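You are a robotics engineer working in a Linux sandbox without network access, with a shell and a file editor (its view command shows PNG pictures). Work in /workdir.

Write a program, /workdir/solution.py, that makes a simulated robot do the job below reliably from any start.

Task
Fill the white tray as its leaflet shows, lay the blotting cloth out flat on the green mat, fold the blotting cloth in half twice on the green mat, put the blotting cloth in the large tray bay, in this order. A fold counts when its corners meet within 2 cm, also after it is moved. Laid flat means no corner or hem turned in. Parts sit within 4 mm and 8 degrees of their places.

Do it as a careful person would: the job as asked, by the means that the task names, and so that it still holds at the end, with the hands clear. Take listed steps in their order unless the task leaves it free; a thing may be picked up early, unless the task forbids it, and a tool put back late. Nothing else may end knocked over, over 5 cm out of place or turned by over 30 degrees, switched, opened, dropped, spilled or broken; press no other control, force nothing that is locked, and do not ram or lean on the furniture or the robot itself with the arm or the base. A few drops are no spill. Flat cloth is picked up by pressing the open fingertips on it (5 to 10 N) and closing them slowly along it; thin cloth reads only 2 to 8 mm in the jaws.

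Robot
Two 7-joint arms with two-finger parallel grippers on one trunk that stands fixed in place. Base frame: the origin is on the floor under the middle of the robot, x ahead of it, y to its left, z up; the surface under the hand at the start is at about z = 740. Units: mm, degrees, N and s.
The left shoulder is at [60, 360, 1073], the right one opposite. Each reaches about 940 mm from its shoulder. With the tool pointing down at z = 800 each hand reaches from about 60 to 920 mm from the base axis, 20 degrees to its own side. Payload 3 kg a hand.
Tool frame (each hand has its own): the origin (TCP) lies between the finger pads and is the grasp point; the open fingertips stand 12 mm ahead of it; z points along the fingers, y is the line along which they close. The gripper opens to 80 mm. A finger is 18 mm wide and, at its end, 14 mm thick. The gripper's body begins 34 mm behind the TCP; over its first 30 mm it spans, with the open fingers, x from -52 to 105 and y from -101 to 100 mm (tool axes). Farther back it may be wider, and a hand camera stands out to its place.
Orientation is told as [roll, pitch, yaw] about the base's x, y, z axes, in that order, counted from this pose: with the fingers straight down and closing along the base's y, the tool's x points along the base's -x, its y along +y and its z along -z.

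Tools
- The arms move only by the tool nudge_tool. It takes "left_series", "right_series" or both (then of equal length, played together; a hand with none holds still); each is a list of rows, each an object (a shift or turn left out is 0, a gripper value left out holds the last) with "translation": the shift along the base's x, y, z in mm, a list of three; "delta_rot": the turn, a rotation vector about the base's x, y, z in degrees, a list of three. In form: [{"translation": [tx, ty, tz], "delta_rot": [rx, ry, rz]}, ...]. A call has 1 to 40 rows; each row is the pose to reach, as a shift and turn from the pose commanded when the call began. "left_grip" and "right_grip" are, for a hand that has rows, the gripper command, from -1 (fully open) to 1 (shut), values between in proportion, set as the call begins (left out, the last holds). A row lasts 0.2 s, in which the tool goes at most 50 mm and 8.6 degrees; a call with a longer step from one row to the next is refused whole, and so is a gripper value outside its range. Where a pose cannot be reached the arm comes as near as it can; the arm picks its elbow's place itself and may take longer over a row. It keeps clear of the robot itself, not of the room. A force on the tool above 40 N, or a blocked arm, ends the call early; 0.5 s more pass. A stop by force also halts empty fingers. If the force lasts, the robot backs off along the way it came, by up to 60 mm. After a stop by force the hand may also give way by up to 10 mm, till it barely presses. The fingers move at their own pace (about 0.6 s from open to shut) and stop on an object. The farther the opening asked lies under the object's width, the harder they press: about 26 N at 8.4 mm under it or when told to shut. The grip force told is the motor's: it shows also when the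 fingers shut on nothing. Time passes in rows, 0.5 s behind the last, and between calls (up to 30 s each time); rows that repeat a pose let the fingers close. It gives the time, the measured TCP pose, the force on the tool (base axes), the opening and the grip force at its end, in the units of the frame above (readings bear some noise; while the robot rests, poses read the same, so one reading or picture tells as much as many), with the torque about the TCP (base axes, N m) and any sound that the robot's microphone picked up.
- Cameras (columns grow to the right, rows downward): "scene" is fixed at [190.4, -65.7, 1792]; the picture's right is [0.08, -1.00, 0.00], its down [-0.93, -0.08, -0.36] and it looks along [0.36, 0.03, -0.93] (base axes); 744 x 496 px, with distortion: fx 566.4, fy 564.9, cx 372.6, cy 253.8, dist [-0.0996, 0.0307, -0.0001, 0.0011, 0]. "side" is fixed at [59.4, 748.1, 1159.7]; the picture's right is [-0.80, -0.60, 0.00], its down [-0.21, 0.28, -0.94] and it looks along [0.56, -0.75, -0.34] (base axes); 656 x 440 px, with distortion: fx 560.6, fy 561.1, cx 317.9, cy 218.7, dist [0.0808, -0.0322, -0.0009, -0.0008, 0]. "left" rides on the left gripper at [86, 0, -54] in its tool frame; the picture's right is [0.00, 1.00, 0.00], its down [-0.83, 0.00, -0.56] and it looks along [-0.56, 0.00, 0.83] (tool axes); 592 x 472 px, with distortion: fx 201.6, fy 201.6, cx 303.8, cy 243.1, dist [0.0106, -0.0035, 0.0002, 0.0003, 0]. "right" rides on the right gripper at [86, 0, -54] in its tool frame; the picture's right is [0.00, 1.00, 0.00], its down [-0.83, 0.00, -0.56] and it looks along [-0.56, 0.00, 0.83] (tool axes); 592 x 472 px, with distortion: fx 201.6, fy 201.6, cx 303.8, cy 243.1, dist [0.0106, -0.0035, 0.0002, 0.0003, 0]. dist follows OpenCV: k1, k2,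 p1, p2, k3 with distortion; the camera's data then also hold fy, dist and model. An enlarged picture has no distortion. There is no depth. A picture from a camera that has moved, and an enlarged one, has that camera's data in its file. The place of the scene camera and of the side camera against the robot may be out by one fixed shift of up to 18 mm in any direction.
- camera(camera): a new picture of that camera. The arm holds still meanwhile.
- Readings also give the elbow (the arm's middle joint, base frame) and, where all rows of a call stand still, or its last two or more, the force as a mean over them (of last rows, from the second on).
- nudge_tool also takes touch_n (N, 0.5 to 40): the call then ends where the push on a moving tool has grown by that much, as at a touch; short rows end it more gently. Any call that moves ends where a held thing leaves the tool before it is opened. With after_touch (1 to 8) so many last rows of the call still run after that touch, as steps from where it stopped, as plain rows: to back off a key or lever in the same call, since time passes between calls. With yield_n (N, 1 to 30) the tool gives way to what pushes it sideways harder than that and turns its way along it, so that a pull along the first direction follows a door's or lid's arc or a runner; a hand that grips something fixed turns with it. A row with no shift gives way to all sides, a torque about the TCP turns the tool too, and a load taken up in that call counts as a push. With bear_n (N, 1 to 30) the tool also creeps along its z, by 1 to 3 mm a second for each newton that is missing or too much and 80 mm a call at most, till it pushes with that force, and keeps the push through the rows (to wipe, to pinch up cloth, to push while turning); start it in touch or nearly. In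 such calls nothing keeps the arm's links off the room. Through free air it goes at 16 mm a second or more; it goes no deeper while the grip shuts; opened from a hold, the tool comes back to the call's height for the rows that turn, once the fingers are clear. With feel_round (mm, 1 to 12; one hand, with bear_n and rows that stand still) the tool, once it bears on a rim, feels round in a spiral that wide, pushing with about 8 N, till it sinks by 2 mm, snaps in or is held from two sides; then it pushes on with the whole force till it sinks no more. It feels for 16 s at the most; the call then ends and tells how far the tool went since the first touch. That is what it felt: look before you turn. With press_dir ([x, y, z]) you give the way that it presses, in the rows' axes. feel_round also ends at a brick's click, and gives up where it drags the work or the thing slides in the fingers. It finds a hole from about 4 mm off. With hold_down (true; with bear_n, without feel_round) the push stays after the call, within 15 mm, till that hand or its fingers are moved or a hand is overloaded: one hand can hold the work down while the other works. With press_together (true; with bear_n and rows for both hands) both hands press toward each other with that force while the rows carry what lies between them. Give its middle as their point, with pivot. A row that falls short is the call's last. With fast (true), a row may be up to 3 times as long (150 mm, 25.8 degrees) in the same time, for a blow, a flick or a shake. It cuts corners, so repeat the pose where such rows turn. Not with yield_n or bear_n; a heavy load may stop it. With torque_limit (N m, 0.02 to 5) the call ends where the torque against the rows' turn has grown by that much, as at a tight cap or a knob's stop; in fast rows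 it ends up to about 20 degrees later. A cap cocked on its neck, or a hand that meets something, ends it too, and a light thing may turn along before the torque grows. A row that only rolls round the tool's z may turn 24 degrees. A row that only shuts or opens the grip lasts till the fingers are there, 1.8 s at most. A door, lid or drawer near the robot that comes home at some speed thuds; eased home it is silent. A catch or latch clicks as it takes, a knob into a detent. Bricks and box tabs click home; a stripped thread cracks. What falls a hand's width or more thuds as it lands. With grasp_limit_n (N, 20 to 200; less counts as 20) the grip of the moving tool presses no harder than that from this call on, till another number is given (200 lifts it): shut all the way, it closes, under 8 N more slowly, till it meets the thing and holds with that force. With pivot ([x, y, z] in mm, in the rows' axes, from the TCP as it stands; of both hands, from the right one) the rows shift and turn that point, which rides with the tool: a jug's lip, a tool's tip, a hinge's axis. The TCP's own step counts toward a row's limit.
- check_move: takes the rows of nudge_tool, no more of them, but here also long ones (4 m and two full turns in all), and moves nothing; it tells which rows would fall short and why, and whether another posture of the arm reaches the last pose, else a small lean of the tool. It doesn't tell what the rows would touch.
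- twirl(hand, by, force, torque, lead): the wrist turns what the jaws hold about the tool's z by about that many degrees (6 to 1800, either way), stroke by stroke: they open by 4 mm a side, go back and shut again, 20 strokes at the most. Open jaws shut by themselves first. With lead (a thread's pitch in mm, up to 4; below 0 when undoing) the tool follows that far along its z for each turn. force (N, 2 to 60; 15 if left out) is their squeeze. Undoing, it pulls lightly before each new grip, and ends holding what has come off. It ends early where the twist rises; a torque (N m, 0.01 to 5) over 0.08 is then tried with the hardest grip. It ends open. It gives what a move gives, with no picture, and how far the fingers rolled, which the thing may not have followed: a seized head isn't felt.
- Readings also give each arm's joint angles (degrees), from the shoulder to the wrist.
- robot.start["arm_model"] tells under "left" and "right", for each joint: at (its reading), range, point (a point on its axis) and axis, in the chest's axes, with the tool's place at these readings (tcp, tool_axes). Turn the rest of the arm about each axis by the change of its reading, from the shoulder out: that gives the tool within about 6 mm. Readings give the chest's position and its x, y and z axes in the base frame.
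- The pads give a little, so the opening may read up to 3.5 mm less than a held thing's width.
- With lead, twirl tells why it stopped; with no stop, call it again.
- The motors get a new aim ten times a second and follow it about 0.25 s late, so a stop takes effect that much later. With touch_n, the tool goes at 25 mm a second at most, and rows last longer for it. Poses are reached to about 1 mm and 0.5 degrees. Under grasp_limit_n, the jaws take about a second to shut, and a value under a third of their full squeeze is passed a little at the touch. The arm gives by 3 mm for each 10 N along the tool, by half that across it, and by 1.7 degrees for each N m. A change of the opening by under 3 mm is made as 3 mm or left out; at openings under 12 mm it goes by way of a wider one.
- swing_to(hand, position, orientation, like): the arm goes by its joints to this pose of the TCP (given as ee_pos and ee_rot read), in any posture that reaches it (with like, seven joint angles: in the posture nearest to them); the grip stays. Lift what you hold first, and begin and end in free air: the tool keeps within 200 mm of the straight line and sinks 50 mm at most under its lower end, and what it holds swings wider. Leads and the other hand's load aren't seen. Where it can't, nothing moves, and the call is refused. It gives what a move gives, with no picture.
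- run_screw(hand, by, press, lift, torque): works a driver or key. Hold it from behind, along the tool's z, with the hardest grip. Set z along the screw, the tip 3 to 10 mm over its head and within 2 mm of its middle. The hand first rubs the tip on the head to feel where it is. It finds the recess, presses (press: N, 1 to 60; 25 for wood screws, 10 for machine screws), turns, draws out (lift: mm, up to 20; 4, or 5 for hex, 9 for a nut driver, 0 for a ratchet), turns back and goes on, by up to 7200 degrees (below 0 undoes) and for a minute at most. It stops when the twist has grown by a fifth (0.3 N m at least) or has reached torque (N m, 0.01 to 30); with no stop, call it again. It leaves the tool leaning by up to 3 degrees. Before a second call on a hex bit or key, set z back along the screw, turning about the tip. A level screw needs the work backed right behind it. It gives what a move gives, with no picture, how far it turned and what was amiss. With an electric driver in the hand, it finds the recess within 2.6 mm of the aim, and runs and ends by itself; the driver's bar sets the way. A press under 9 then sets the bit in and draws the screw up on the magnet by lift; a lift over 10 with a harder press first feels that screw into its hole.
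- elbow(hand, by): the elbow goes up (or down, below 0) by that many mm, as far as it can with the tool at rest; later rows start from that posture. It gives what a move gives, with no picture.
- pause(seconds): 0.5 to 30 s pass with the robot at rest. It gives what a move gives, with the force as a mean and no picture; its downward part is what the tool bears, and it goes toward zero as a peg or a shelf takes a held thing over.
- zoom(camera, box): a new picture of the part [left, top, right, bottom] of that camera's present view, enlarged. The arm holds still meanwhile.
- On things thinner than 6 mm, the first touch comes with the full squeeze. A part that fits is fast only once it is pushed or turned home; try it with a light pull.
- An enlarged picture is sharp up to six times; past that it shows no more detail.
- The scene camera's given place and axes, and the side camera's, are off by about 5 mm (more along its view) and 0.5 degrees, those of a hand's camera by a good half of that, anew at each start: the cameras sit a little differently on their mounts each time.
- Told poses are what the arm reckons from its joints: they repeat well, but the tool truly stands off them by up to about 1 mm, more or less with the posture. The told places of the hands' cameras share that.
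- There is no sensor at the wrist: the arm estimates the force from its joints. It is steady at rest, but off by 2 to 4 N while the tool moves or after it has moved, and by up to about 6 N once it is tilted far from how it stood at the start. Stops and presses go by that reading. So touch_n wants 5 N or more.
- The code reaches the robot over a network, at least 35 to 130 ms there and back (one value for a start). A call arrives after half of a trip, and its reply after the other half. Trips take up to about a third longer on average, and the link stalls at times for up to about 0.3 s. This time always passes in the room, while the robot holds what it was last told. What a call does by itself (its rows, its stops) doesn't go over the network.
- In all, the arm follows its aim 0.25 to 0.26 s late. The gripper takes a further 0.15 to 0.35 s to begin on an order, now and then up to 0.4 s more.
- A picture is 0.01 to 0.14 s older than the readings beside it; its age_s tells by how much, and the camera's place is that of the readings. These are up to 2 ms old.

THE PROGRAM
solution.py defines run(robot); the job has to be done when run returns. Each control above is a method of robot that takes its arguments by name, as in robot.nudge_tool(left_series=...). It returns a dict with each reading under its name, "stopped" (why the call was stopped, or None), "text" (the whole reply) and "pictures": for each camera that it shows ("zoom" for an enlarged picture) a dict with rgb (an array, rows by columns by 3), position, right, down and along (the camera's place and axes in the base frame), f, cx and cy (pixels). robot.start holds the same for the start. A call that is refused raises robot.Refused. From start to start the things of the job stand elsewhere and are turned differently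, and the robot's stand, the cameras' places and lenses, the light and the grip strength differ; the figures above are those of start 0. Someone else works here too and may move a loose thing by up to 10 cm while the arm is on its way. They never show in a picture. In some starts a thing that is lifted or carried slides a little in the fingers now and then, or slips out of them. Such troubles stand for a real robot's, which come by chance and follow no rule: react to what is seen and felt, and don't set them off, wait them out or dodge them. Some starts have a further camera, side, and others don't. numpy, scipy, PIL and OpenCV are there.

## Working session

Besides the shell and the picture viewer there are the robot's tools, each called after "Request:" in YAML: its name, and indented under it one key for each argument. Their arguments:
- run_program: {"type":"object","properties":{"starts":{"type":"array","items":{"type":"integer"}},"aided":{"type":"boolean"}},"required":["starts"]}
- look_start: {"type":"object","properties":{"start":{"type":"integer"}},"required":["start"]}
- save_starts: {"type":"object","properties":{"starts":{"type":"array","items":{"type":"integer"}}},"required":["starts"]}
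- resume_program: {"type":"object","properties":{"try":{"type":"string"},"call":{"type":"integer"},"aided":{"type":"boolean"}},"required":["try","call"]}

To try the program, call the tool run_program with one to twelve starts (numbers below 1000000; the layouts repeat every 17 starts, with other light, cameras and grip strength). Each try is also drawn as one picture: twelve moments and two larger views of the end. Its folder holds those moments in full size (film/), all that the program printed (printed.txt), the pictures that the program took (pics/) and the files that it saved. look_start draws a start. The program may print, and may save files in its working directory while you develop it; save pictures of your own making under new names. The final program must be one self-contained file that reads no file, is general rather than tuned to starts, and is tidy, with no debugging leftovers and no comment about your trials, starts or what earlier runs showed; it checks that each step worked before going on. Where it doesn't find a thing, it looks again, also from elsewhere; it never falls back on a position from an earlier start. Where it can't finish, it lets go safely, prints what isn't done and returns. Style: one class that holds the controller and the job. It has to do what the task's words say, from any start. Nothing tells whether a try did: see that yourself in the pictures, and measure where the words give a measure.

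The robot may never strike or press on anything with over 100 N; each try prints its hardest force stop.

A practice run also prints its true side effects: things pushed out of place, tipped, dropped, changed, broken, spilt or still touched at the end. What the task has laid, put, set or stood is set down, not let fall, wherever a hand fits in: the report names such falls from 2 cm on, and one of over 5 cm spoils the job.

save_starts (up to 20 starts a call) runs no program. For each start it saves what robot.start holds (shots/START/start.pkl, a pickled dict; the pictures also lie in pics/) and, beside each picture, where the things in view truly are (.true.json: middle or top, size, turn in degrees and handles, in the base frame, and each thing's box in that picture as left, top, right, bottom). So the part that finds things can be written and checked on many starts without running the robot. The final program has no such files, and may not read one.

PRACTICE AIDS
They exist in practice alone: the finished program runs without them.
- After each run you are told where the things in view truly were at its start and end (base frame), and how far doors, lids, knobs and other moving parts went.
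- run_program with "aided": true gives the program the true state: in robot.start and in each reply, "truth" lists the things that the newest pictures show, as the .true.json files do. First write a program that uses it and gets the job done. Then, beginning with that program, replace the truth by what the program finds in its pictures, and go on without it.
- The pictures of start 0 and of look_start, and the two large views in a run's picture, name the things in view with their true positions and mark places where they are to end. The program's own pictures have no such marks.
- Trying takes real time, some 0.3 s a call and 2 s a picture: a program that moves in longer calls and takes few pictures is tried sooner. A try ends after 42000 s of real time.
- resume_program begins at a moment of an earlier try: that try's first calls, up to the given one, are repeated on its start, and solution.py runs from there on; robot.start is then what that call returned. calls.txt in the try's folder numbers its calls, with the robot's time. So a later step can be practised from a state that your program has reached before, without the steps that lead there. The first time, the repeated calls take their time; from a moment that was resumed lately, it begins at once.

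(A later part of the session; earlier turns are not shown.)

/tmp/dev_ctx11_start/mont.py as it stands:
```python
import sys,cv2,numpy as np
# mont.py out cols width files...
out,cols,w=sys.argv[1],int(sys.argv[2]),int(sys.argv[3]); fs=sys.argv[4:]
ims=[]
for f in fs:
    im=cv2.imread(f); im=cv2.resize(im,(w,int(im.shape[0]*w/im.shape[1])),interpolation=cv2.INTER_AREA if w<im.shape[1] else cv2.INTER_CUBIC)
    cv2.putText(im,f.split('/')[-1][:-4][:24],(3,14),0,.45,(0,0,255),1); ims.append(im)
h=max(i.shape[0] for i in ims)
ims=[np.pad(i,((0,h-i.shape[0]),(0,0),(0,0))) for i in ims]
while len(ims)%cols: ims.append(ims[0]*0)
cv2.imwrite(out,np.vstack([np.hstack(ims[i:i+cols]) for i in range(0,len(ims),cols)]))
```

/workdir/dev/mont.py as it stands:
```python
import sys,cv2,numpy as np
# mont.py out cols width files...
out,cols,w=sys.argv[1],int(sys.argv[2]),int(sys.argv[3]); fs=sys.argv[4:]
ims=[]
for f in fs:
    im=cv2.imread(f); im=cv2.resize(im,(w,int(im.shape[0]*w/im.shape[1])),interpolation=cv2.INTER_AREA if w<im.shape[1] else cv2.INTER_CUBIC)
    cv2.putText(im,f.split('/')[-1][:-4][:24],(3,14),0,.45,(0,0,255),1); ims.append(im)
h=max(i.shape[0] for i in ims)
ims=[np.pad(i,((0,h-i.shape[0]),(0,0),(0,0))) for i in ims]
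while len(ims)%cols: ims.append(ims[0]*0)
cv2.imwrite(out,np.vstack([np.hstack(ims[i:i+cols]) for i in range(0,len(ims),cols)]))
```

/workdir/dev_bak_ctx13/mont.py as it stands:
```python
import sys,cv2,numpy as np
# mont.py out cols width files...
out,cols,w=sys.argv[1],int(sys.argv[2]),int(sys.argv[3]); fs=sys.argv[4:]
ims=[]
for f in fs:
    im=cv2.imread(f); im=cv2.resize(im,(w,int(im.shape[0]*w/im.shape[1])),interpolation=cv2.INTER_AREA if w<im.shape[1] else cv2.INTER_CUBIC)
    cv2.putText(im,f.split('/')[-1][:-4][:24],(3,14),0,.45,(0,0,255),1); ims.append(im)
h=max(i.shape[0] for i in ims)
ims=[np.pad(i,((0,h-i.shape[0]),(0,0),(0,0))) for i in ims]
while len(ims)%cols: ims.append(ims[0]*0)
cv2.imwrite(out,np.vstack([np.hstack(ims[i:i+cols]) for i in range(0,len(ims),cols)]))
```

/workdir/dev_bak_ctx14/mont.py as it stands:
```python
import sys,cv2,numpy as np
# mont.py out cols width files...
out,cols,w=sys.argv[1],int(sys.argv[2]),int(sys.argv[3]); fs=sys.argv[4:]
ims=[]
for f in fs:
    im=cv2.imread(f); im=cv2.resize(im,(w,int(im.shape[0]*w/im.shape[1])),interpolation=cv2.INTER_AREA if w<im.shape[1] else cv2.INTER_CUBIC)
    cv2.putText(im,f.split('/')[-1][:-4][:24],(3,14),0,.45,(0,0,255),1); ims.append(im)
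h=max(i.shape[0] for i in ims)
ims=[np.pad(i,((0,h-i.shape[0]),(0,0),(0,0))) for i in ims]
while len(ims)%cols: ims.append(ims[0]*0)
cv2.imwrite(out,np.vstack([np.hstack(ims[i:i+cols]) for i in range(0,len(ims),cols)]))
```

Request:
run_program:
  starts: [102,103,104,105,106,107,108,109,110,111,112,113]

```text
start 102: the program ran to its end; ended at 65 s after 35 calls; force stops 0; side effects: none; picture: runs/078_start102/film.png
truly, at the start (base frame, mm): build-up tray middle [523.0, 42.0, 752.0], turned 110.0 degrees; welled mixing plate middle [729.0, 245.0, 747.0], turned 1.0 degrees; rinsing cup middle [709.0, 353.0, 765.0], turned -118.0 degrees; build-up brush middle [740.0, 14.0, 763.0], turned -89.0 degrees; blotting cloth middle [522.0, 296.0, 742.0], its own corners [[376.0, 333.0, 741.0], [398.0, 206.0, 741.0], [655.0, 198.0, 741.0], [606.0, 227.0, 752.0]], 59% lying open; green mat top [555.0, -255.0, 740.0], turned -90.0 degrees; large tray bay top [472.0, 24.0, 744.0], turned 110.0 degrees; premolar section middle [800.0, -103.0, 762.0], turned -90.0 degrees; wooden brush rest middle [739.0, 27.0, 752.0], turned -89.0 degrees; premolar die middle [800.0, -144.0, 760.0], turned -90.0 degrees; incisor section middle [801.0, -186.0, 763.0], turned -90.0 degrees; molar die middle [800.0, -228.0, 760.0], turned -90.0 degrees; double molar section middle [845.0, -102.0, 762.0], turned -90.0 degrees; canine die middle [845.0, -144.0, 760.0], turned -90.0 degrees
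truly, at the end (base frame, mm): build-up tray middle [523.0, 42.0, 752.0], turned 110.0 degrees; welled mixing plate middle [729.0, 245.0, 747.0], turned 1.0 degrees; rinsing cup middle [709.0, 353.0, 765.0], turned -118.0 degrees; build-up brush middle [740.0, 14.0, 763.0], turned -89.0 degrees; blotting cloth middle [522.0, 296.0, 742.0], its own corners [[376.0, 333.0, 741.0], [398.0, 206.0, 741.0], [655.0, 198.0, 741.0], [606.0, 227.0, 752.0]], 59% lying open; green mat top [555.0, -255.0, 740.0], turned -90.0 degrees; large tray bay top [472.0, 24.0, 744.0], turned 110.0 degrees
Stopped: the cup was not found. Not done: put the plate in the tray, put the cup in the tray, put the brush in the tray, lay the cloth out flat, fold it once, fold it a second time, put it in the bay.

start 103: the program ran to its end; ended at 487 s after 255 calls; force stops 0; side effects: none; picture: runs/078_start103/film.png
truly, at the start (base frame, mm): build-up tray middle [572.0, -49.0, 752.0], turned -157.0 degrees; welled mixing plate middle [748.0, 207.0, 747.0], turned -87.0 degrees; rinsing cup middle [746.0, 304.0, 765.0], turned 85.0 degrees; build-up brush middle [816.0, 158.0, 744.0], turned 83.0 degrees; blotting cloth middle [567.0, 256.0, 742.0], its own corners [[418.0, 282.0, 741.0], [450.0, 156.0, 741.0], [707.0, 168.0, 741.0], [656.0, 193.0, 752.0]], 60% lying open; green mat top [605.0, -305.0, 740.0], turned -90.0 degrees; large tray bay top [593.0, -99.0, 744.0], turned -157.0 degrees; premolar die middle [850.0, -194.0, 760.0], turned -90.0 degrees; incisor section middle [851.0, -236.0, 763.0], turned -90.0 degrees; premolar section middle [850.0, -153.0, 762.0], turned -90.0 degrees; molar die middle [850.0, -278.0, 760.0], turned -90.0 degrees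; single molar section middle [895.0, -236.0, 762.0], turned -90.0 degrees; canine die middle [895.0, -194.0, 760.0], turned -90.0 degrees; double molar section middle [895.0, -152.0, 762.0], turned -90.0 degrees; canine section middle [895.0, -278.0, 763.0], turned -90.0 degrees; die rack middle [895.0, -215.0, 753.0], turned -90.0 degrees
truly, at the end (base frame, mm): build-up tray middle [572.0, -25.0, 752.0], turned -177.0 degrees; welled mixing plate middle [607.0, 61.0, 751.0], turned 3.0 degrees; rinsing cup middle [510.0, 55.0, 769.0], turned 78.0 degrees; build-up brush middle [564.0, 109.0, 763.0], turned -177.0 degrees; blotting cloth middle [575.0, -83.0, 747.0], its own corners [[511.0, -159.0, 748.0], [511.0, -151.0, 745.0], [515.0, -147.0, 753.0], [510.0, -148.0, 746.0]], 27% lying open; green mat top [605.0, -305.0, 740.0], turned -90.0 degrees; large tray bay top [575.0, -79.0, 744.0], turned -177.0 degrees; wooden brush rest middle [769.0, 69.0, 752.0], turned -88.0 degrees
Done: the tray is filled and the folded cloth lies in its large bay.

start 104: the program ran to its end; ended at 471 s after 240 calls; force stops 0; side effects: none; picture: runs/078_start104/film.png
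truly, at the start (base frame, mm): build-up tray middle [582.0, -47.0, 752.0], turned 15.0 degrees; welled mixing plate middle [757.0, 234.0, 747.0], turned -91.0 degrees; rinsing cup middle [817.0, 324.0, 765.0], turned -179.0 degrees; build-up brush middle [823.0, 192.0, 744.0], turned -97.0 degrees; blotting cloth middle [572.0, 246.0, 742.0], its own corners [[426.0, 284.0, 741.0], [448.0, 156.0, 741.0], [705.0, 149.0, 741.0], [656.0, 177.0, 752.0]], 59% lying open; green mat top [605.0, -305.0, 740.0], turned -90.0 degrees; large tray bay top [568.0, 5.0, 744.0], turned 15.0 degrees; premolar section middle [850.0, -152.0, 762.0], turned -90.0 degrees; premolar die middle [850.0, -194.0, 760.0], turned -90.0 degrees; incisor section middle [851.0, -236.0, 763.0], turned -90.0 degrees; molar die middle [850.0, -278.0, 760.0], turned -90.0 degrees; double molar section middle [895.0, -152.0, 762.0], turned -90.0 degrees; canine die middle [895.0, -194.0, 760.0], turned -90.0 degrees; single molar section middle [895.0, -236.0, 762.0], turned -90.0 degrees; die rack middle [895.0, -215.0, 753.0], turned -90.0 degrees; canine section middle [895.0, -278.0, 763.0], turned -90.0 degrees
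truly, at the end (base frame, mm): build-up tray middle [584.0, -30.0, 752.0], turned 1.0 degrees; welled mixing plate middle [545.0, -116.0, 751.0], turned -179.0 degrees; rinsing cup middle [643.0, -113.0, 769.0], turned -171.0 degrees; build-up brush middle [586.0, -164.0, 763.0], turned 1.0 degrees; blotting cloth middle [572.0, 31.0, 749.0], its own corners [[495.0, -26.0, 746.0], [504.0, -34.0, 745.0], [506.0, -26.0, 755.0], [500.0, -22.0, 749.0]], 26% lying open; green mat top [605.0, -305.0, 740.0], turned -90.0 degrees; large tray bay top [583.0, 24.0, 744.0], turned 1.0 degrees; wooden brush rest middle [795.0, 27.0, 752.0], turned -90.0 degrees; premolar section middle [850.0, -152.0, 762.0], turned -90.0 degrees; premolar die middle [850.0, -194.0, 760.0], turned -90.0 degrees; incisor section middle [851.0, -236.0, 763.0], turned -90.0 degrees; double molar section middle [895.0, -152.0, 762.0], turned -90.0 degrees; molar die middle [850.0, -278.0, 760.0], turned -90.0 degrees; canine die middle [895.0, -194.0, 760.0], turned -90.0 degrees; single molar section middle [895.0, -236.0, 762.0], turned -90.0 degrees; die rack middle [895.0, -215.0, 753.0], turned -90.0 degrees
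truly, parts that move: door lever turns from 0 (shut) to 40 (open) degrees: -0 at the start, -0 to -0 on the way, -0 at the end
Done: the tray is filled and the folded cloth lies in its large bay.

start 105: the program ran to its end; ended at 594 s after 299 calls; force stops 0; side effects: none; picture: runs/078_start105/film.png
truly, at the start (base frame, mm): build-up tray middle [418.0, -139.0, 752.0], turned 174.0 degrees; welled mixing plate middle [666.0, 179.0, 747.0], turned 90.0 degrees; rinsing cup middle [685.0, 291.0, 765.0], turned 95.0 degrees; build-up brush middle [669.0, 133.0, 759.0], turned 117.0 degrees; blotting cloth middle [404.0, 193.0, 743.0], its own corners [[260.0, 232.0, 741.0], [279.0, 105.0, 741.0], [535.0, 93.0, 741.0], [487.0, 123.0, 752.0]], 59% lying open; green mat top [455.0, -355.0, 740.0], turned -90.0 degrees; large tray bay top [413.0, -193.0, 744.0], turned 174.0 degrees; premolar section middle [700.0, -203.0, 762.0], turned -90.0 degrees; premolar die middle [700.0, -244.0, 760.0], turned -90.0 degrees; incisor section middle [701.0, -286.0, 763.0], turned -90.0 degrees; wooden brush rest middle [645.0, -23.0, 752.0], turned -90.0 degrees; double molar section middle [745.0, -202.0, 762.0], turned -90.0 degrees; molar die middle [700.0, -328.0, 760.0], turned -90.0 degrees; canine die middle [745.0, -244.0, 760.0], turned -90.0 degrees; single molar section middle [745.0, -286.0, 762.0], turned -90.0 degrees; die rack middle [745.0, -265.0, 753.0], turned -90.0 degrees
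truly, at the end (base frame, mm): build-up tray middle [419.0, -94.0, 752.0], turned 179.0 degrees; welled mixing plate middle [460.0, -11.0, 751.0], turned 179.0 degrees; rinsing cup middle [362.0, -9.0, 769.0], turned 91.0 degrees; build-up brush middle [420.0, 40.0, 763.0], turned 179.0 degrees; blotting cloth middle [414.0, -147.0, 747.0], its own corners [[345.0, -217.0, 748.0], [346.0, -213.0, 745.0], [348.0, -208.0, 752.0], [344.0, -209.0, 748.0]], 27% lying open; green mat top [455.0, -355.0, 740.0], turned -90.0 degrees; large tray bay top [418.0, -148.0, 744.0], turned 179.0 degrees; wooden brush rest middle [645.0, -23.0, 752.0], turned -90.0 degrees; ball nut middle [535.0, -727.0, 752.0], turned -90.0 degrees; ball nut middle [535.0, -593.0, 752.0], turned -90.0 degrees; joint cover middle [602.0, -727.0, 747.0], turned -90.0 degrees; joint cover middle [602.0, -593.0, 747.0], turned -90.0 degrees
Trying again: the brush left the fingers.
Trying again: the brush has been moved.
Done: the tray is filled and the folded cloth lies in its large bay.

start 106: the program ran to its end; ended at 490 s after 245 calls; force stops 0; side effects: none; picture: runs/078_start106/film.png
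truly, at the start (base frame, mm): build-up tray middle [592.0, 47.0, 752.0], turned -88.0 degrees; welled mixing plate middle [740.0, 251.0, 747.0], turned -92.0 degrees; rinsing cup middle [810.0, 332.0, 765.0], turned -3.0 degrees; build-up brush middle [838.0, 33.0, 763.0], turned -80.0 degrees; blotting cloth middle [566.0, 302.0, 742.0], its own corners [[417.0, 328.0, 741.0], [449.0, 201.0, 741.0], [706.0, 215.0, 741.0], [655.0, 240.0, 752.0]], 59% lying open; green mat top [605.0, -255.0, 740.0], turned -90.0 degrees; large tray bay top [646.0, 49.0, 744.0], turned -88.0 degrees; incisor section middle [851.0, -186.0, 763.0], turned -90.0 degrees; premolar die middle [850.0, -144.0, 760.0], turned -90.0 degrees; molar die middle [850.0, -228.0, 760.0], turned -90.0 degrees; premolar section middle [850.0, -103.0, 762.0], turned -90.0 degrees
truly, at the end (base frame, mm): build-up tray middle [593.0, 47.0, 752.0], turned -88.0 degrees; welled mixing plate middle [508.0, 85.0, 751.0], turned -88.0 degrees; rinsing cup middle [510.0, -12.0, 769.0], turned 160.0 degrees; build-up brush middle [459.0, 46.0, 763.0], turned -88.0 degrees; blotting cloth middle [638.0, -188.0, 753.0], its own corners [[583.0, -253.0, 741.0], [609.0, -250.0, 741.0], [586.0, -256.0, 744.0], [591.0, -258.0, 741.0]], 23% lying open; green mat top [605.0, -255.0, 740.0], turned -90.0 degrees; large tray bay top [647.0, 49.0, 744.0], turned -88.0 degrees
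Trying again: the cup left the fingers.
Trying again: the tray was lost from sight.
Trying again: the hands did not get to the cloth.
Trying again: the hands did not get to the cloth.
Trying again: the hands did not get to the cloth.
Trying again: the hands did not get to the cloth.
Trying again: the hands did not get to the cloth.
Stopped: the cloth did not lie as it should. Not done: lay the cloth out flat, fold it once, fold it a second time, put it in the bay.

start 107: the program ran to its end; ended at 489 s after 267 calls; force stops 0; side effects: none; picture: runs/078_start107/film.png
truly, at the start (base frame, mm): build-up tray middle [523.0, -11.0, 752.0], turned 85.0 degrees; welled mixing plate middle [746.0, 240.0, 747.0], turned -90.0 degrees; rinsing cup middle [715.0, 365.0, 765.0], turned -61.0 degrees; build-up brush middle [758.0, 158.0, 753.0], turned -81.0 degrees; blotting cloth middle [522.0, 296.0, 742.0], its own corners [[376.0, 334.0, 741.0], [398.0, 206.0, 741.0], [655.0, 199.0, 741.0], [606.0, 227.0, 752.0]], 59% lying open; green mat top [555.0, -255.0, 740.0], turned -90.0 degrees; large tray bay top [470.0, -6.0, 744.0], turned 85.0 degrees; premolar section middle [800.0, -102.0, 762.0], turned -90.0 degrees; premolar die middle [800.0, -144.0, 760.0], turned -90.0 degrees; incisor section middle [801.0, -186.0, 763.0], turned -90.0 degrees; double molar section middle [845.0, -102.0, 762.0], turned -90.0 degrees; molar die middle [800.0, -228.0, 760.0], turned -90.0 degrees; canine die middle [845.0, -144.0, 760.0], turned -90.0 degrees; single molar section middle [845.0, -186.0, 762.0], turned -90.0 degrees; die rack middle [845.0, -165.0, 753.0], turned -90.0 degrees; canine section middle [845.0, -228.0, 763.0], turned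 -90.0 degrees
truly, at the end (base frame, mm): build-up tray middle [522.0, -11.0, 752.0], turned 85.0 degrees; welled mixing plate middle [603.0, -59.0, 751.0], turned -95.0 degrees; rinsing cup middle [611.0, 40.0, 769.0], turned -69.0 degrees; build-up brush middle [656.0, -23.0, 763.0], turned 85.0 degrees; blotting cloth middle [468.0, -5.0, 747.0], its own corners [[392.0, -69.0, 748.0], [392.0, -62.0, 745.0], [397.0, -57.0, 749.0], [396.0, -62.0, 749.0]], 27% lying open; green mat top [555.0, -255.0, 740.0], turned -90.0 degrees; large tray bay top [469.0, -6.0, 744.0], turned 85.0 degrees; wooden brush rest middle [745.0, 77.0, 752.0], turned -90.0 degrees; premolar section middle [800.0, -102.0, 762.0], turned -90.0 degrees; premolar die middle [800.0, -144.0, 760.0], turned -90.0 degrees; double molar section middle [845.0, -102.0, 762.0], turned -90.0 degrees; incisor section middle [801.0, -186.0, 763.0], turned -90.0 degrees; build-up tray leaflet middle [894.0, 176.0, 873.0], turned -88.0 degrees; canine die middle [845.0, -144.0, 760.0], turned -90.0 degrees; die rack middle [845.0, -165.0, 753.0], turned -90.0 degrees; molar die middle [800.0, -228.0, 760.0], turned -90.0 degrees
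Done: the tray is filled and the folded cloth lies in its large bay.

start 108: the program ran to its end; ended at 658 s after 346 calls; force stops 0; side effects: none; picture: runs/078_start108/film.png
truly, at the start (base frame, mm): build-up tray middle [590.0, 57.0, 752.0], turned -89.0 degrees; welled mixing plate middle [766.0, 308.0, 747.0], turned 26.0 degrees; rinsing cup middle [797.0, 403.0, 765.0], turned 142.0 degrees; build-up brush middle [841.0, 76.0, 744.0], turned 104.0 degrees; blotting cloth middle [577.0, 355.0, 743.0], its own corners [[433.0, 399.0, 741.0], [448.0, 271.0, 741.0], [705.0, 251.0, 741.0], [657.0, 282.0, 752.0]], 60% lying open; green mat top [605.0, -205.0, 740.0], turned -90.0 degrees; large tray bay top [644.0, 58.0, 744.0], turned -89.0 degrees
truly, at the end (base frame, mm): build-up tray middle [565.0, 32.0, 752.0], turned -84.0 degrees; welled mixing plate middle [477.0, 64.0, 751.0], turned -84.0 degrees; rinsing cup middle [487.0, -34.0, 769.0], turned 147.0 degrees; build-up brush middle [432.0, 19.0, 763.0], turned -84.0 degrees; blotting cloth middle [620.0, 37.0, 747.0], its own corners [[554.0, -35.0, 746.0], [555.0, -32.0, 745.0], [557.0, -26.0, 748.0], [556.0, -29.0, 747.0]], 26% lying open; green mat top [605.0, -205.0, 740.0], turned -90.0 degrees; large tray bay top [619.0, 37.0, 744.0], turned -84.0 degrees; wooden brush rest middle [750.0, 70.0, 752.0], turned -88.0 degrees
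Trying again: the plate left the fingers.
Done: the tray is filled and the folded cloth lies in its large bay.

start 109: the program ran to its end; ended at 576 s after 298 calls; force stops 0; side effects: none; picture: runs/078_start109/film.png
truly, at the start (base frame, mm): build-up tray middle [591.0, -134.0, 752.0], turned -155.0 degrees; welled mixing plate middle [820.0, 153.0, 747.0], turned 35.0 degrees; rinsing cup middle [709.0, 309.0, 765.0], turned 28.0 degrees; build-up brush middle [838.0, -40.0, 763.0], turned -116.0 degrees; blotting cloth middle [555.0, 192.0, 743.0], its own corners [[409.0, 230.0, 741.0], [431.0, 101.0, 741.0], [688.0, 95.0, 741.0], [638.0, 123.0, 753.0]], 59% lying open; green mat top [605.0, -355.0, 740.0], turned -90.0 degrees; large tray bay top [614.0, -183.0, 744.0], turned -155.0 degrees; premolar section middle [850.0, -202.0, 762.0], turned -90.0 degrees; premolar die middle [850.0, -244.0, 760.0], turned -90.0 degrees; incisor section middle [851.0, -286.0, 763.0], turned -90.0 degrees; molar die middle [850.0, -328.0, 760.0], turned -90.0 degrees
truly, at the end (base frame, mm): build-up tray middle [592.0, -92.0, 752.0], turned -175.0 degrees; welled mixing plate middle [625.0, -5.0, 751.0], turned 5.0 degrees; rinsing cup middle [526.0, -13.0, 769.0], turned 26.0 degrees; build-up brush middle [580.0, 42.0, 763.0], turned -175.0 degrees; blotting cloth middle [597.0, -143.0, 748.0], its own corners [[535.0, -220.0, 745.0], [561.0, -221.0, 745.0], [551.0, -218.0, 747.0], [543.0, -218.0, 747.0]], 26% lying open; green mat top [605.0, -355.0, 740.0], turned -90.0 degrees; large tray bay top [596.0, -146.0, 744.0], turned -175.0 degrees; wooden brush rest middle [843.0, -28.0, 752.0], turned -117.0 degrees
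Trying again: the cup left the fingers.
Done: the tray is filled and the folded cloth lies in its large bay.

start 110: the program ran to its end; ended at 441 s after 234 calls; force stops 0; side effects: none; picture: runs/078_start110/film.png
truly, at the start (base frame, mm): build-up tray middle [520.0, 41.0, 752.0], turned -91.0 degrees; welled mixing plate middle [721.0, 221.0, 747.0], turned -92.0 degrees; rinsing cup middle [765.0, 335.0, 765.0], turned -135.0 degrees; build-up brush middle [799.0, 104.0, 760.0], turned -86.0 degrees; blotting cloth middle [500.0, 298.0, 742.0], its own corners [[354.0, 332.0, 741.0], [378.0, 204.0, 741.0], [635.0, 204.0, 741.0], [586.0, 232.0, 752.0]], 60% lying open; green mat top [555.0, -255.0, 740.0], turned -90.0 degrees; large tray bay top [574.0, 41.0, 744.0], turned -91.0 degrees; premolar die middle [800.0, -144.0, 760.0], turned -90.0 degrees; premolar section middle [800.0, -102.0, 762.0], turned -90.0 degrees; incisor section middle [801.0, -186.0, 763.0], turned -90.0 degrees; molar die middle [800.0, -228.0, 760.0], turned -90.0 degrees; canine die middle [845.0, -144.0, 760.0], turned -90.0 degrees; double molar section middle [845.0, -102.0, 762.0], turned -90.0 degrees; single molar section middle [845.0, -186.0, 762.0], turned -90.0 degrees; canine section middle [845.0, -228.0, 763.0], turned -90.0 degrees; die rack middle [845.0, -165.0, 753.0], turned -90.0 degrees
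truly, at the end (base frame, mm): build-up tray middle [521.0, 41.0, 752.0], turned -91.0 degrees; welled mixing plate middle [438.0, 83.0, 751.0], turned -90.0 degrees; rinsing cup middle [436.0, -15.0, 769.0], turned -145.0 degrees; build-up brush middle [387.0, 43.0, 763.0], turned -91.0 degrees; blotting cloth middle [575.0, 44.0, 747.0], its own corners [[503.0, -21.0, 746.0], [504.0, -18.0, 745.0], [506.0, -12.0, 748.0], [505.0, -16.0, 747.0]], 27% lying open; green mat top [555.0, -255.0, 740.0], turned -90.0 degrees; large tray bay top [575.0, 40.0, 744.0], turned -91.0 degrees
Trying again: the cup has been moved.
Done: the tray is filled and the folded cloth lies in its large bay.

start 111: the program ran to its end; ended at 627 s after 313 calls; force stops 0; side effects: none; picture: runs/078_start111/film.png
truly, at the start (base frame, mm): build-up tray middle [577.0, -73.0, 752.0], turned -14.0 degrees; welled mixing plate middle [812.0, 237.0, 747.0], turned -107.0 degrees; rinsing cup middle [778.0, 344.0, 765.0], turned -141.0 degrees; build-up brush middle [847.0, 148.0, 744.0], turned 91.0 degrees; blotting cloth middle [562.0, 254.0, 742.0], its own corners [[421.0, 309.0, 741.0], [428.0, 179.0, 741.0], [682.0, 142.0, 741.0], [638.0, 176.0, 752.0]], 59% lying open; green mat top [605.0, -305.0, 740.0], turned -90.0 degrees; large tray bay top [591.0, -20.0, 744.0], turned -14.0 degrees; wooden brush rest middle [795.0, 27.0, 752.0], turned -90.0 degrees
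truly, at the end (base frame, mm): build-up tray middle [578.0, -34.0, 752.0], turned 1.0 degrees; welled mixing plate middle [539.0, -118.0, 751.0], turned 180.0 degrees; rinsing cup middle [637.0, -117.0, 769.0], turned -131.0 degrees; build-up brush middle [578.0, -168.0, 763.0], turned 1.0 degrees; blotting cloth middle [579.0, 24.0, 747.0], its own corners [[508.0, -44.0, 749.0], [508.0, -40.0, 745.0], [509.0, -30.0, 748.0], [509.0, -35.0, 748.0]], 26% lying open; green mat top [605.0, -305.0, 740.0], turned -90.0 degrees; large tray bay top [577.0, 20.0, 744.0], turned 1.0 degrees; wooden brush rest middle [795.0, 27.0, 752.0], turned -90.0 degrees; premolar section middle [850.0, -153.0, 762.0], turned -90.0 degrees; double molar section middle [895.0, -152.0, 762.0], turned -90.0 degrees; premolar die middle [850.0, -194.0, 760.0], turned -90.0 degrees; build-up tray leaflet middle [988.0, 137.0, 873.0], turned -94.0 degrees; canine die middle [895.0, -194.0, 760.0], turned -90.0 degrees; incisor section middle [851.0, -236.0, 763.0], turned -90.0 degrees; premolar crown middle [942.0, -165.0, 766.0], turned -90.0 degrees; die rack middle [895.0, -215.0, 753.0], turned -90.0 degrees
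truly, parts that move: door lever turns from 0 (shut) to 40 (open) degrees: -0 at the start, -0 to -0 on the way, -0 at the end
Done: the tray is filled and the folded cloth lies in its large bay.

start 112: the program ran to its end; ended at 462 s after 239 calls; force stops 0; side effects: none; picture: runs/078_start112/film.png
truly, at the start (base frame, mm): build-up tray middle [529.0, -44.0, 752.0], turned 89.0 degrees; welled mixing plate middle [750.0, 101.0, 747.0], turned -105.0 degrees; rinsing cup middle [703.0, 217.0, 765.0], turned 73.0 degrees; build-up brush middle [779.0, 215.0, 744.0], turned 101.0 degrees; blotting cloth middle [522.0, 196.0, 742.0], its own corners [[376.0, 233.0, 741.0], [398.0, 106.0, 741.0], [655.0, 98.0, 741.0], [606.0, 127.0, 752.0]], 59% lying open; green mat top [555.0, -355.0, 740.0], turned -90.0 degrees; large tray bay top [475.0, -43.0, 744.0], turned 89.0 degrees; premolar section middle [800.0, -203.0, 762.0], turned -90.0 degrees; premolar die middle [800.0, -244.0, 760.0], turned -90.0 degrees; incisor section middle [801.0, -286.0, 763.0], turned -90.0 degrees; wooden brush rest middle [745.0, -23.0, 752.0], turned -90.0 degrees; molar die middle [800.0, -328.0, 760.0], turned -90.0 degrees; double molar section middle [845.0, -202.0, 762.0], turned -90.0 degrees; canine die middle [845.0, -244.0, 760.0], turned -90.0 degrees; single molar section middle [845.0, -286.0, 762.0], turned -90.0 degrees; die rack middle [845.0, -265.0, 753.0], turned -90.0 degrees
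truly, at the end (base frame, mm): build-up tray middle [517.0, -63.0, 752.0], turned 89.0 degrees; welled mixing plate middle [600.0, -105.0, 751.0], turned -91.0 degrees; rinsing cup middle [601.0, -6.0, 769.0], turned 64.0 degrees; build-up brush middle [650.0, -66.0, 763.0], turned 89.0 degrees; blotting cloth middle [461.0, -60.0, 747.0], its own corners [[390.0, -133.0, 747.0], [392.0, -127.0, 745.0], [398.0, -122.0, 753.0], [396.0, -125.0, 748.0]], 26% lying open; green mat top [555.0, -355.0, 740.0], turned -90.0 degrees; large tray bay top [463.0, -62.0, 744.0], turned 89.0 degrees; wooden brush rest middle [745.0, -23.0, 752.0], turned -90.0 degrees; premolar section middle [800.0, -203.0, 762.0], turned -90.0 degrees; build-up tray leaflet middle [916.0, 66.0, 873.0], turned -90.0 degrees; premolar die middle [800.0, -244.0, 760.0], turned -90.0 degrees; double molar section middle [845.0, -202.0, 762.0], turned -90.0 degrees; incisor section middle [801.0, -286.0, 763.0], turned -90.0 degrees; canine die middle [845.0, -244.0, 760.0], turned -90.0 degrees; die rack middle [845.0, -265.0, 753.0], turned -90.0 degrees; premolar crown middle [892.0, -215.0, 766.0], turned -90.0 degrees
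Done: the tray is filled and the folded cloth lies in its large bay.

start 113: the program ran to its end; ended at 542 s after 288 calls; force stops 0; side effects: none; picture: runs/078_start113/film.png
truly, at the start (base frame, mm): build-up tray middle [600.0, 23.0, 752.0], turned -5.0 degrees; welled mixing plate middle [748.0, 247.0, 747.0], turned -93.0 degrees; rinsing cup middle [821.0, 361.0, 765.0], turned -118.0 degrees; build-up brush middle [785.0, 105.0, 744.0], turned 120.0 degrees; blotting cloth middle [572.0, 296.0, 742.0], its own corners [[426.0, 334.0, 741.0], [448.0, 206.0, 741.0], [705.0, 199.0, 741.0], [656.0, 227.0, 752.0]], 59% lying open; green mat top [605.0, -255.0, 740.0], turned -90.0 degrees; large tray bay top [605.0, 77.0, 744.0], turned -5.0 degrees; premolar section middle [850.0, -102.0, 762.0], turned -90.0 degrees; premolar die middle [850.0, -144.0, 760.0], turned -90.0 degrees; incisor section middle [851.0, -186.0, 763.0], turned -90.0 degrees; molar die middle [850.0, -228.0, 760.0], turned -90.0 degrees; double molar section middle [895.0, -102.0, 762.0], turned -90.0 degrees; canine die middle [895.0, -144.0, 760.0], turned -90.0 degrees; wooden brush rest middle [782.0, 29.0, 752.0], turned -73.0 degrees; single molar section middle [895.0, -186.0, 762.0], turned -90.0 degrees; canine section middle [895.0, -228.0, 763.0], turned -90.0 degrees
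truly, at the end (base frame, mm): build-up tray middle [598.0, 22.0, 752.0], turned 0.0 degrees; welled mixing plate middle [558.0, -63.0, 751.0], turned 0.0 degrees; rinsing cup middle [656.0, -63.0, 769.0], turned -122.0 degrees; build-up brush middle [597.0, -112.0, 763.0], turned 0.0 degrees; blotting cloth middle [594.0, 78.0, 747.0], its own corners [[527.0, 4.0, 747.0], [529.0, 10.0, 745.0], [534.0, 13.0, 751.0], [529.0, 12.0, 748.0]], 26% lying open; green mat top [605.0, -255.0, 740.0], turned -90.0 degrees; large tray bay top [598.0, 76.0, 744.0], turned 0.0 degrees; wooden brush rest middle [782.0, 29.0, 752.0], turned -73.0 degrees; premolar section middle [850.0, -102.0, 762.0], turned -90.0 degrees; premolar die middle [850.0, -144.0, 760.0], turned -90.0 degrees; incisor section middle [851.0, -186.0, 763.0], turned -90.0 degrees; double molar section middle [895.0, -102.0, 762.0], turned -90.0 degrees; molar die middle [850.0, -228.0, 760.0], turned -90.0 degrees; canine die middle [895.0, -144.0, 760.0], turned -90.0 degrees; single molar section middle [895.0, -186.0, 762.0], turned -90.0 degrees; die rack middle [895.0, -165.0, 753.0], turned -90.0 degrees
truly, parts that move: door lever turns from 0 (shut) to 40 (open) degrees: -0 at the start, -0 to -0 on the way, -0 at the end
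Trying again: the plate left the fingers.
Done: the tray is filled and the folded cloth lies in its large bay.
```

```bash
cd /workdir; ls runs/078_start102/pics | grep png | tr '\n' ' '; echo; ls runs/078_start106/pics | grep png | tail -32 | tr '\n' ' '; echo;  ls runs/078_start109/pics | grep png | tail -16 | tr '\n' ' '; cat dev/offcal.py | head -40; P=runs/078_start102/pics; python3 dev/mont.py /tmp/m.png 2 592 $(ls $P/*_left.png $P/*_right.png | sort | tail -4)
```

```text
000_left.png 000_right.png 000_scene.png 000_side.png 003_scene.png 005_left.png 008_left.png 010_left.png 014_right.png 017_right.png 019_right.png 021_right.png 024_zoom.png 025_zoom.png 026_zoom.png 028_zoom.png 029_zoom.png 030_zoom.png 033_left.png 035_left.png 037_left.png 041_right.png 
126_left.png 133_left.png 142_zoom.png 143_zoom.png 144_zoom.png 145_zoom.png 148_left.png 150_zoom.png 151_zoom.png 152_zoom.png 153_zoom.png 157_right.png 158_left.png 186_zoom.png 187_zoom.png 190_right.png 191_left.png 200_zoom.png 203_right.png 237_zoom.png 240_right.png 250_right.png 256_zoom.png 257_zoom.png 258_zoom.png 259_zoom.png 260_zoom.png 265_zoom.png 269_zoom.png 274_zoom.png 278_zoom.png 283_zoom.png 
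237_right.png 238_left.png 249_zoom.png 251_right.png 289_zoom.png 291_right.png 302_right.png 324_zoom.png 325_zoom.png 326_zoom.png 327_zoom.png 328_zoom.png 331_left.png 333_left.png 337_right.png 340_left.png import sys,json,glob,pickle,time,numpy as np,cv2
sys.path.insert(0,'/workdir')
import solution as S
from scipy.spatial.transform import Rotation
np.set_printoptions(suppress=True,precision=2,linewidth=200)
MAT={0:(555,-255),1:(605,-305),2:(605,-305),3:(455,-355),4:(605,-255),5:(555,-255),6:(605,-205),7:(605,-355),8:(555,-255),9:(605,-305),10:(555,-355),11:(605,-255),12:(555,-205),13:(505,-205),14:(555,-355),15:(555,-405),16:(555,-205)}
def pic(f):
    j=json.load(open(f[:-4]+'.json')); j['rgb']=cv2.imread(f)[:,:,::-1]; return j
class Fake:
    Refused=KeyError
    def __init__(s,d): s.fs=[f for f in sorted(glob.glob(d+'/pics/*.png')) if '/000_' not in f]
    def camera(s,camera): 
        f=s.fs.pop(0); assert f.endswith(camera+'.png'),(f,camera); return {'pictures':{camera:pic(f)}}
    def zoom(s,camera,box): return s.camera('zoom')
class J(S.Job):
    def __init__(s,d):
        s.robot=Fake(d); s.errors={c:np.zeros(6) for c in ('scene','left','right')}; s.white={}; s.P={}; s.seen=[]
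    def park(s,*a): pass
    def width(s,h): return 80.
    def pose(s,h): return s.P[h]
    def look_from(s,hand,point,yaw=0.):
        s.P[hand]=(point+S.UP*S.TIP,S.tool_rot(yaw)); v=s.look(hand); s.seen.append(v); return v
def one(a):
    j=J(a); j.calibrate(); m=j.things['mat']; n=int(a.split('start')[1])%17
    return f"{a[-11:]} mat {(m[0][:2]-MAT[n]).round(1)} {S.heading(m[1][:,0]):.2f} R {j.errors['right']}"
if __name__=='__main__':
    from multiprocessing import Pool
    for r in Pool(6).map(one,sys.argv[1:]): print(r)
```

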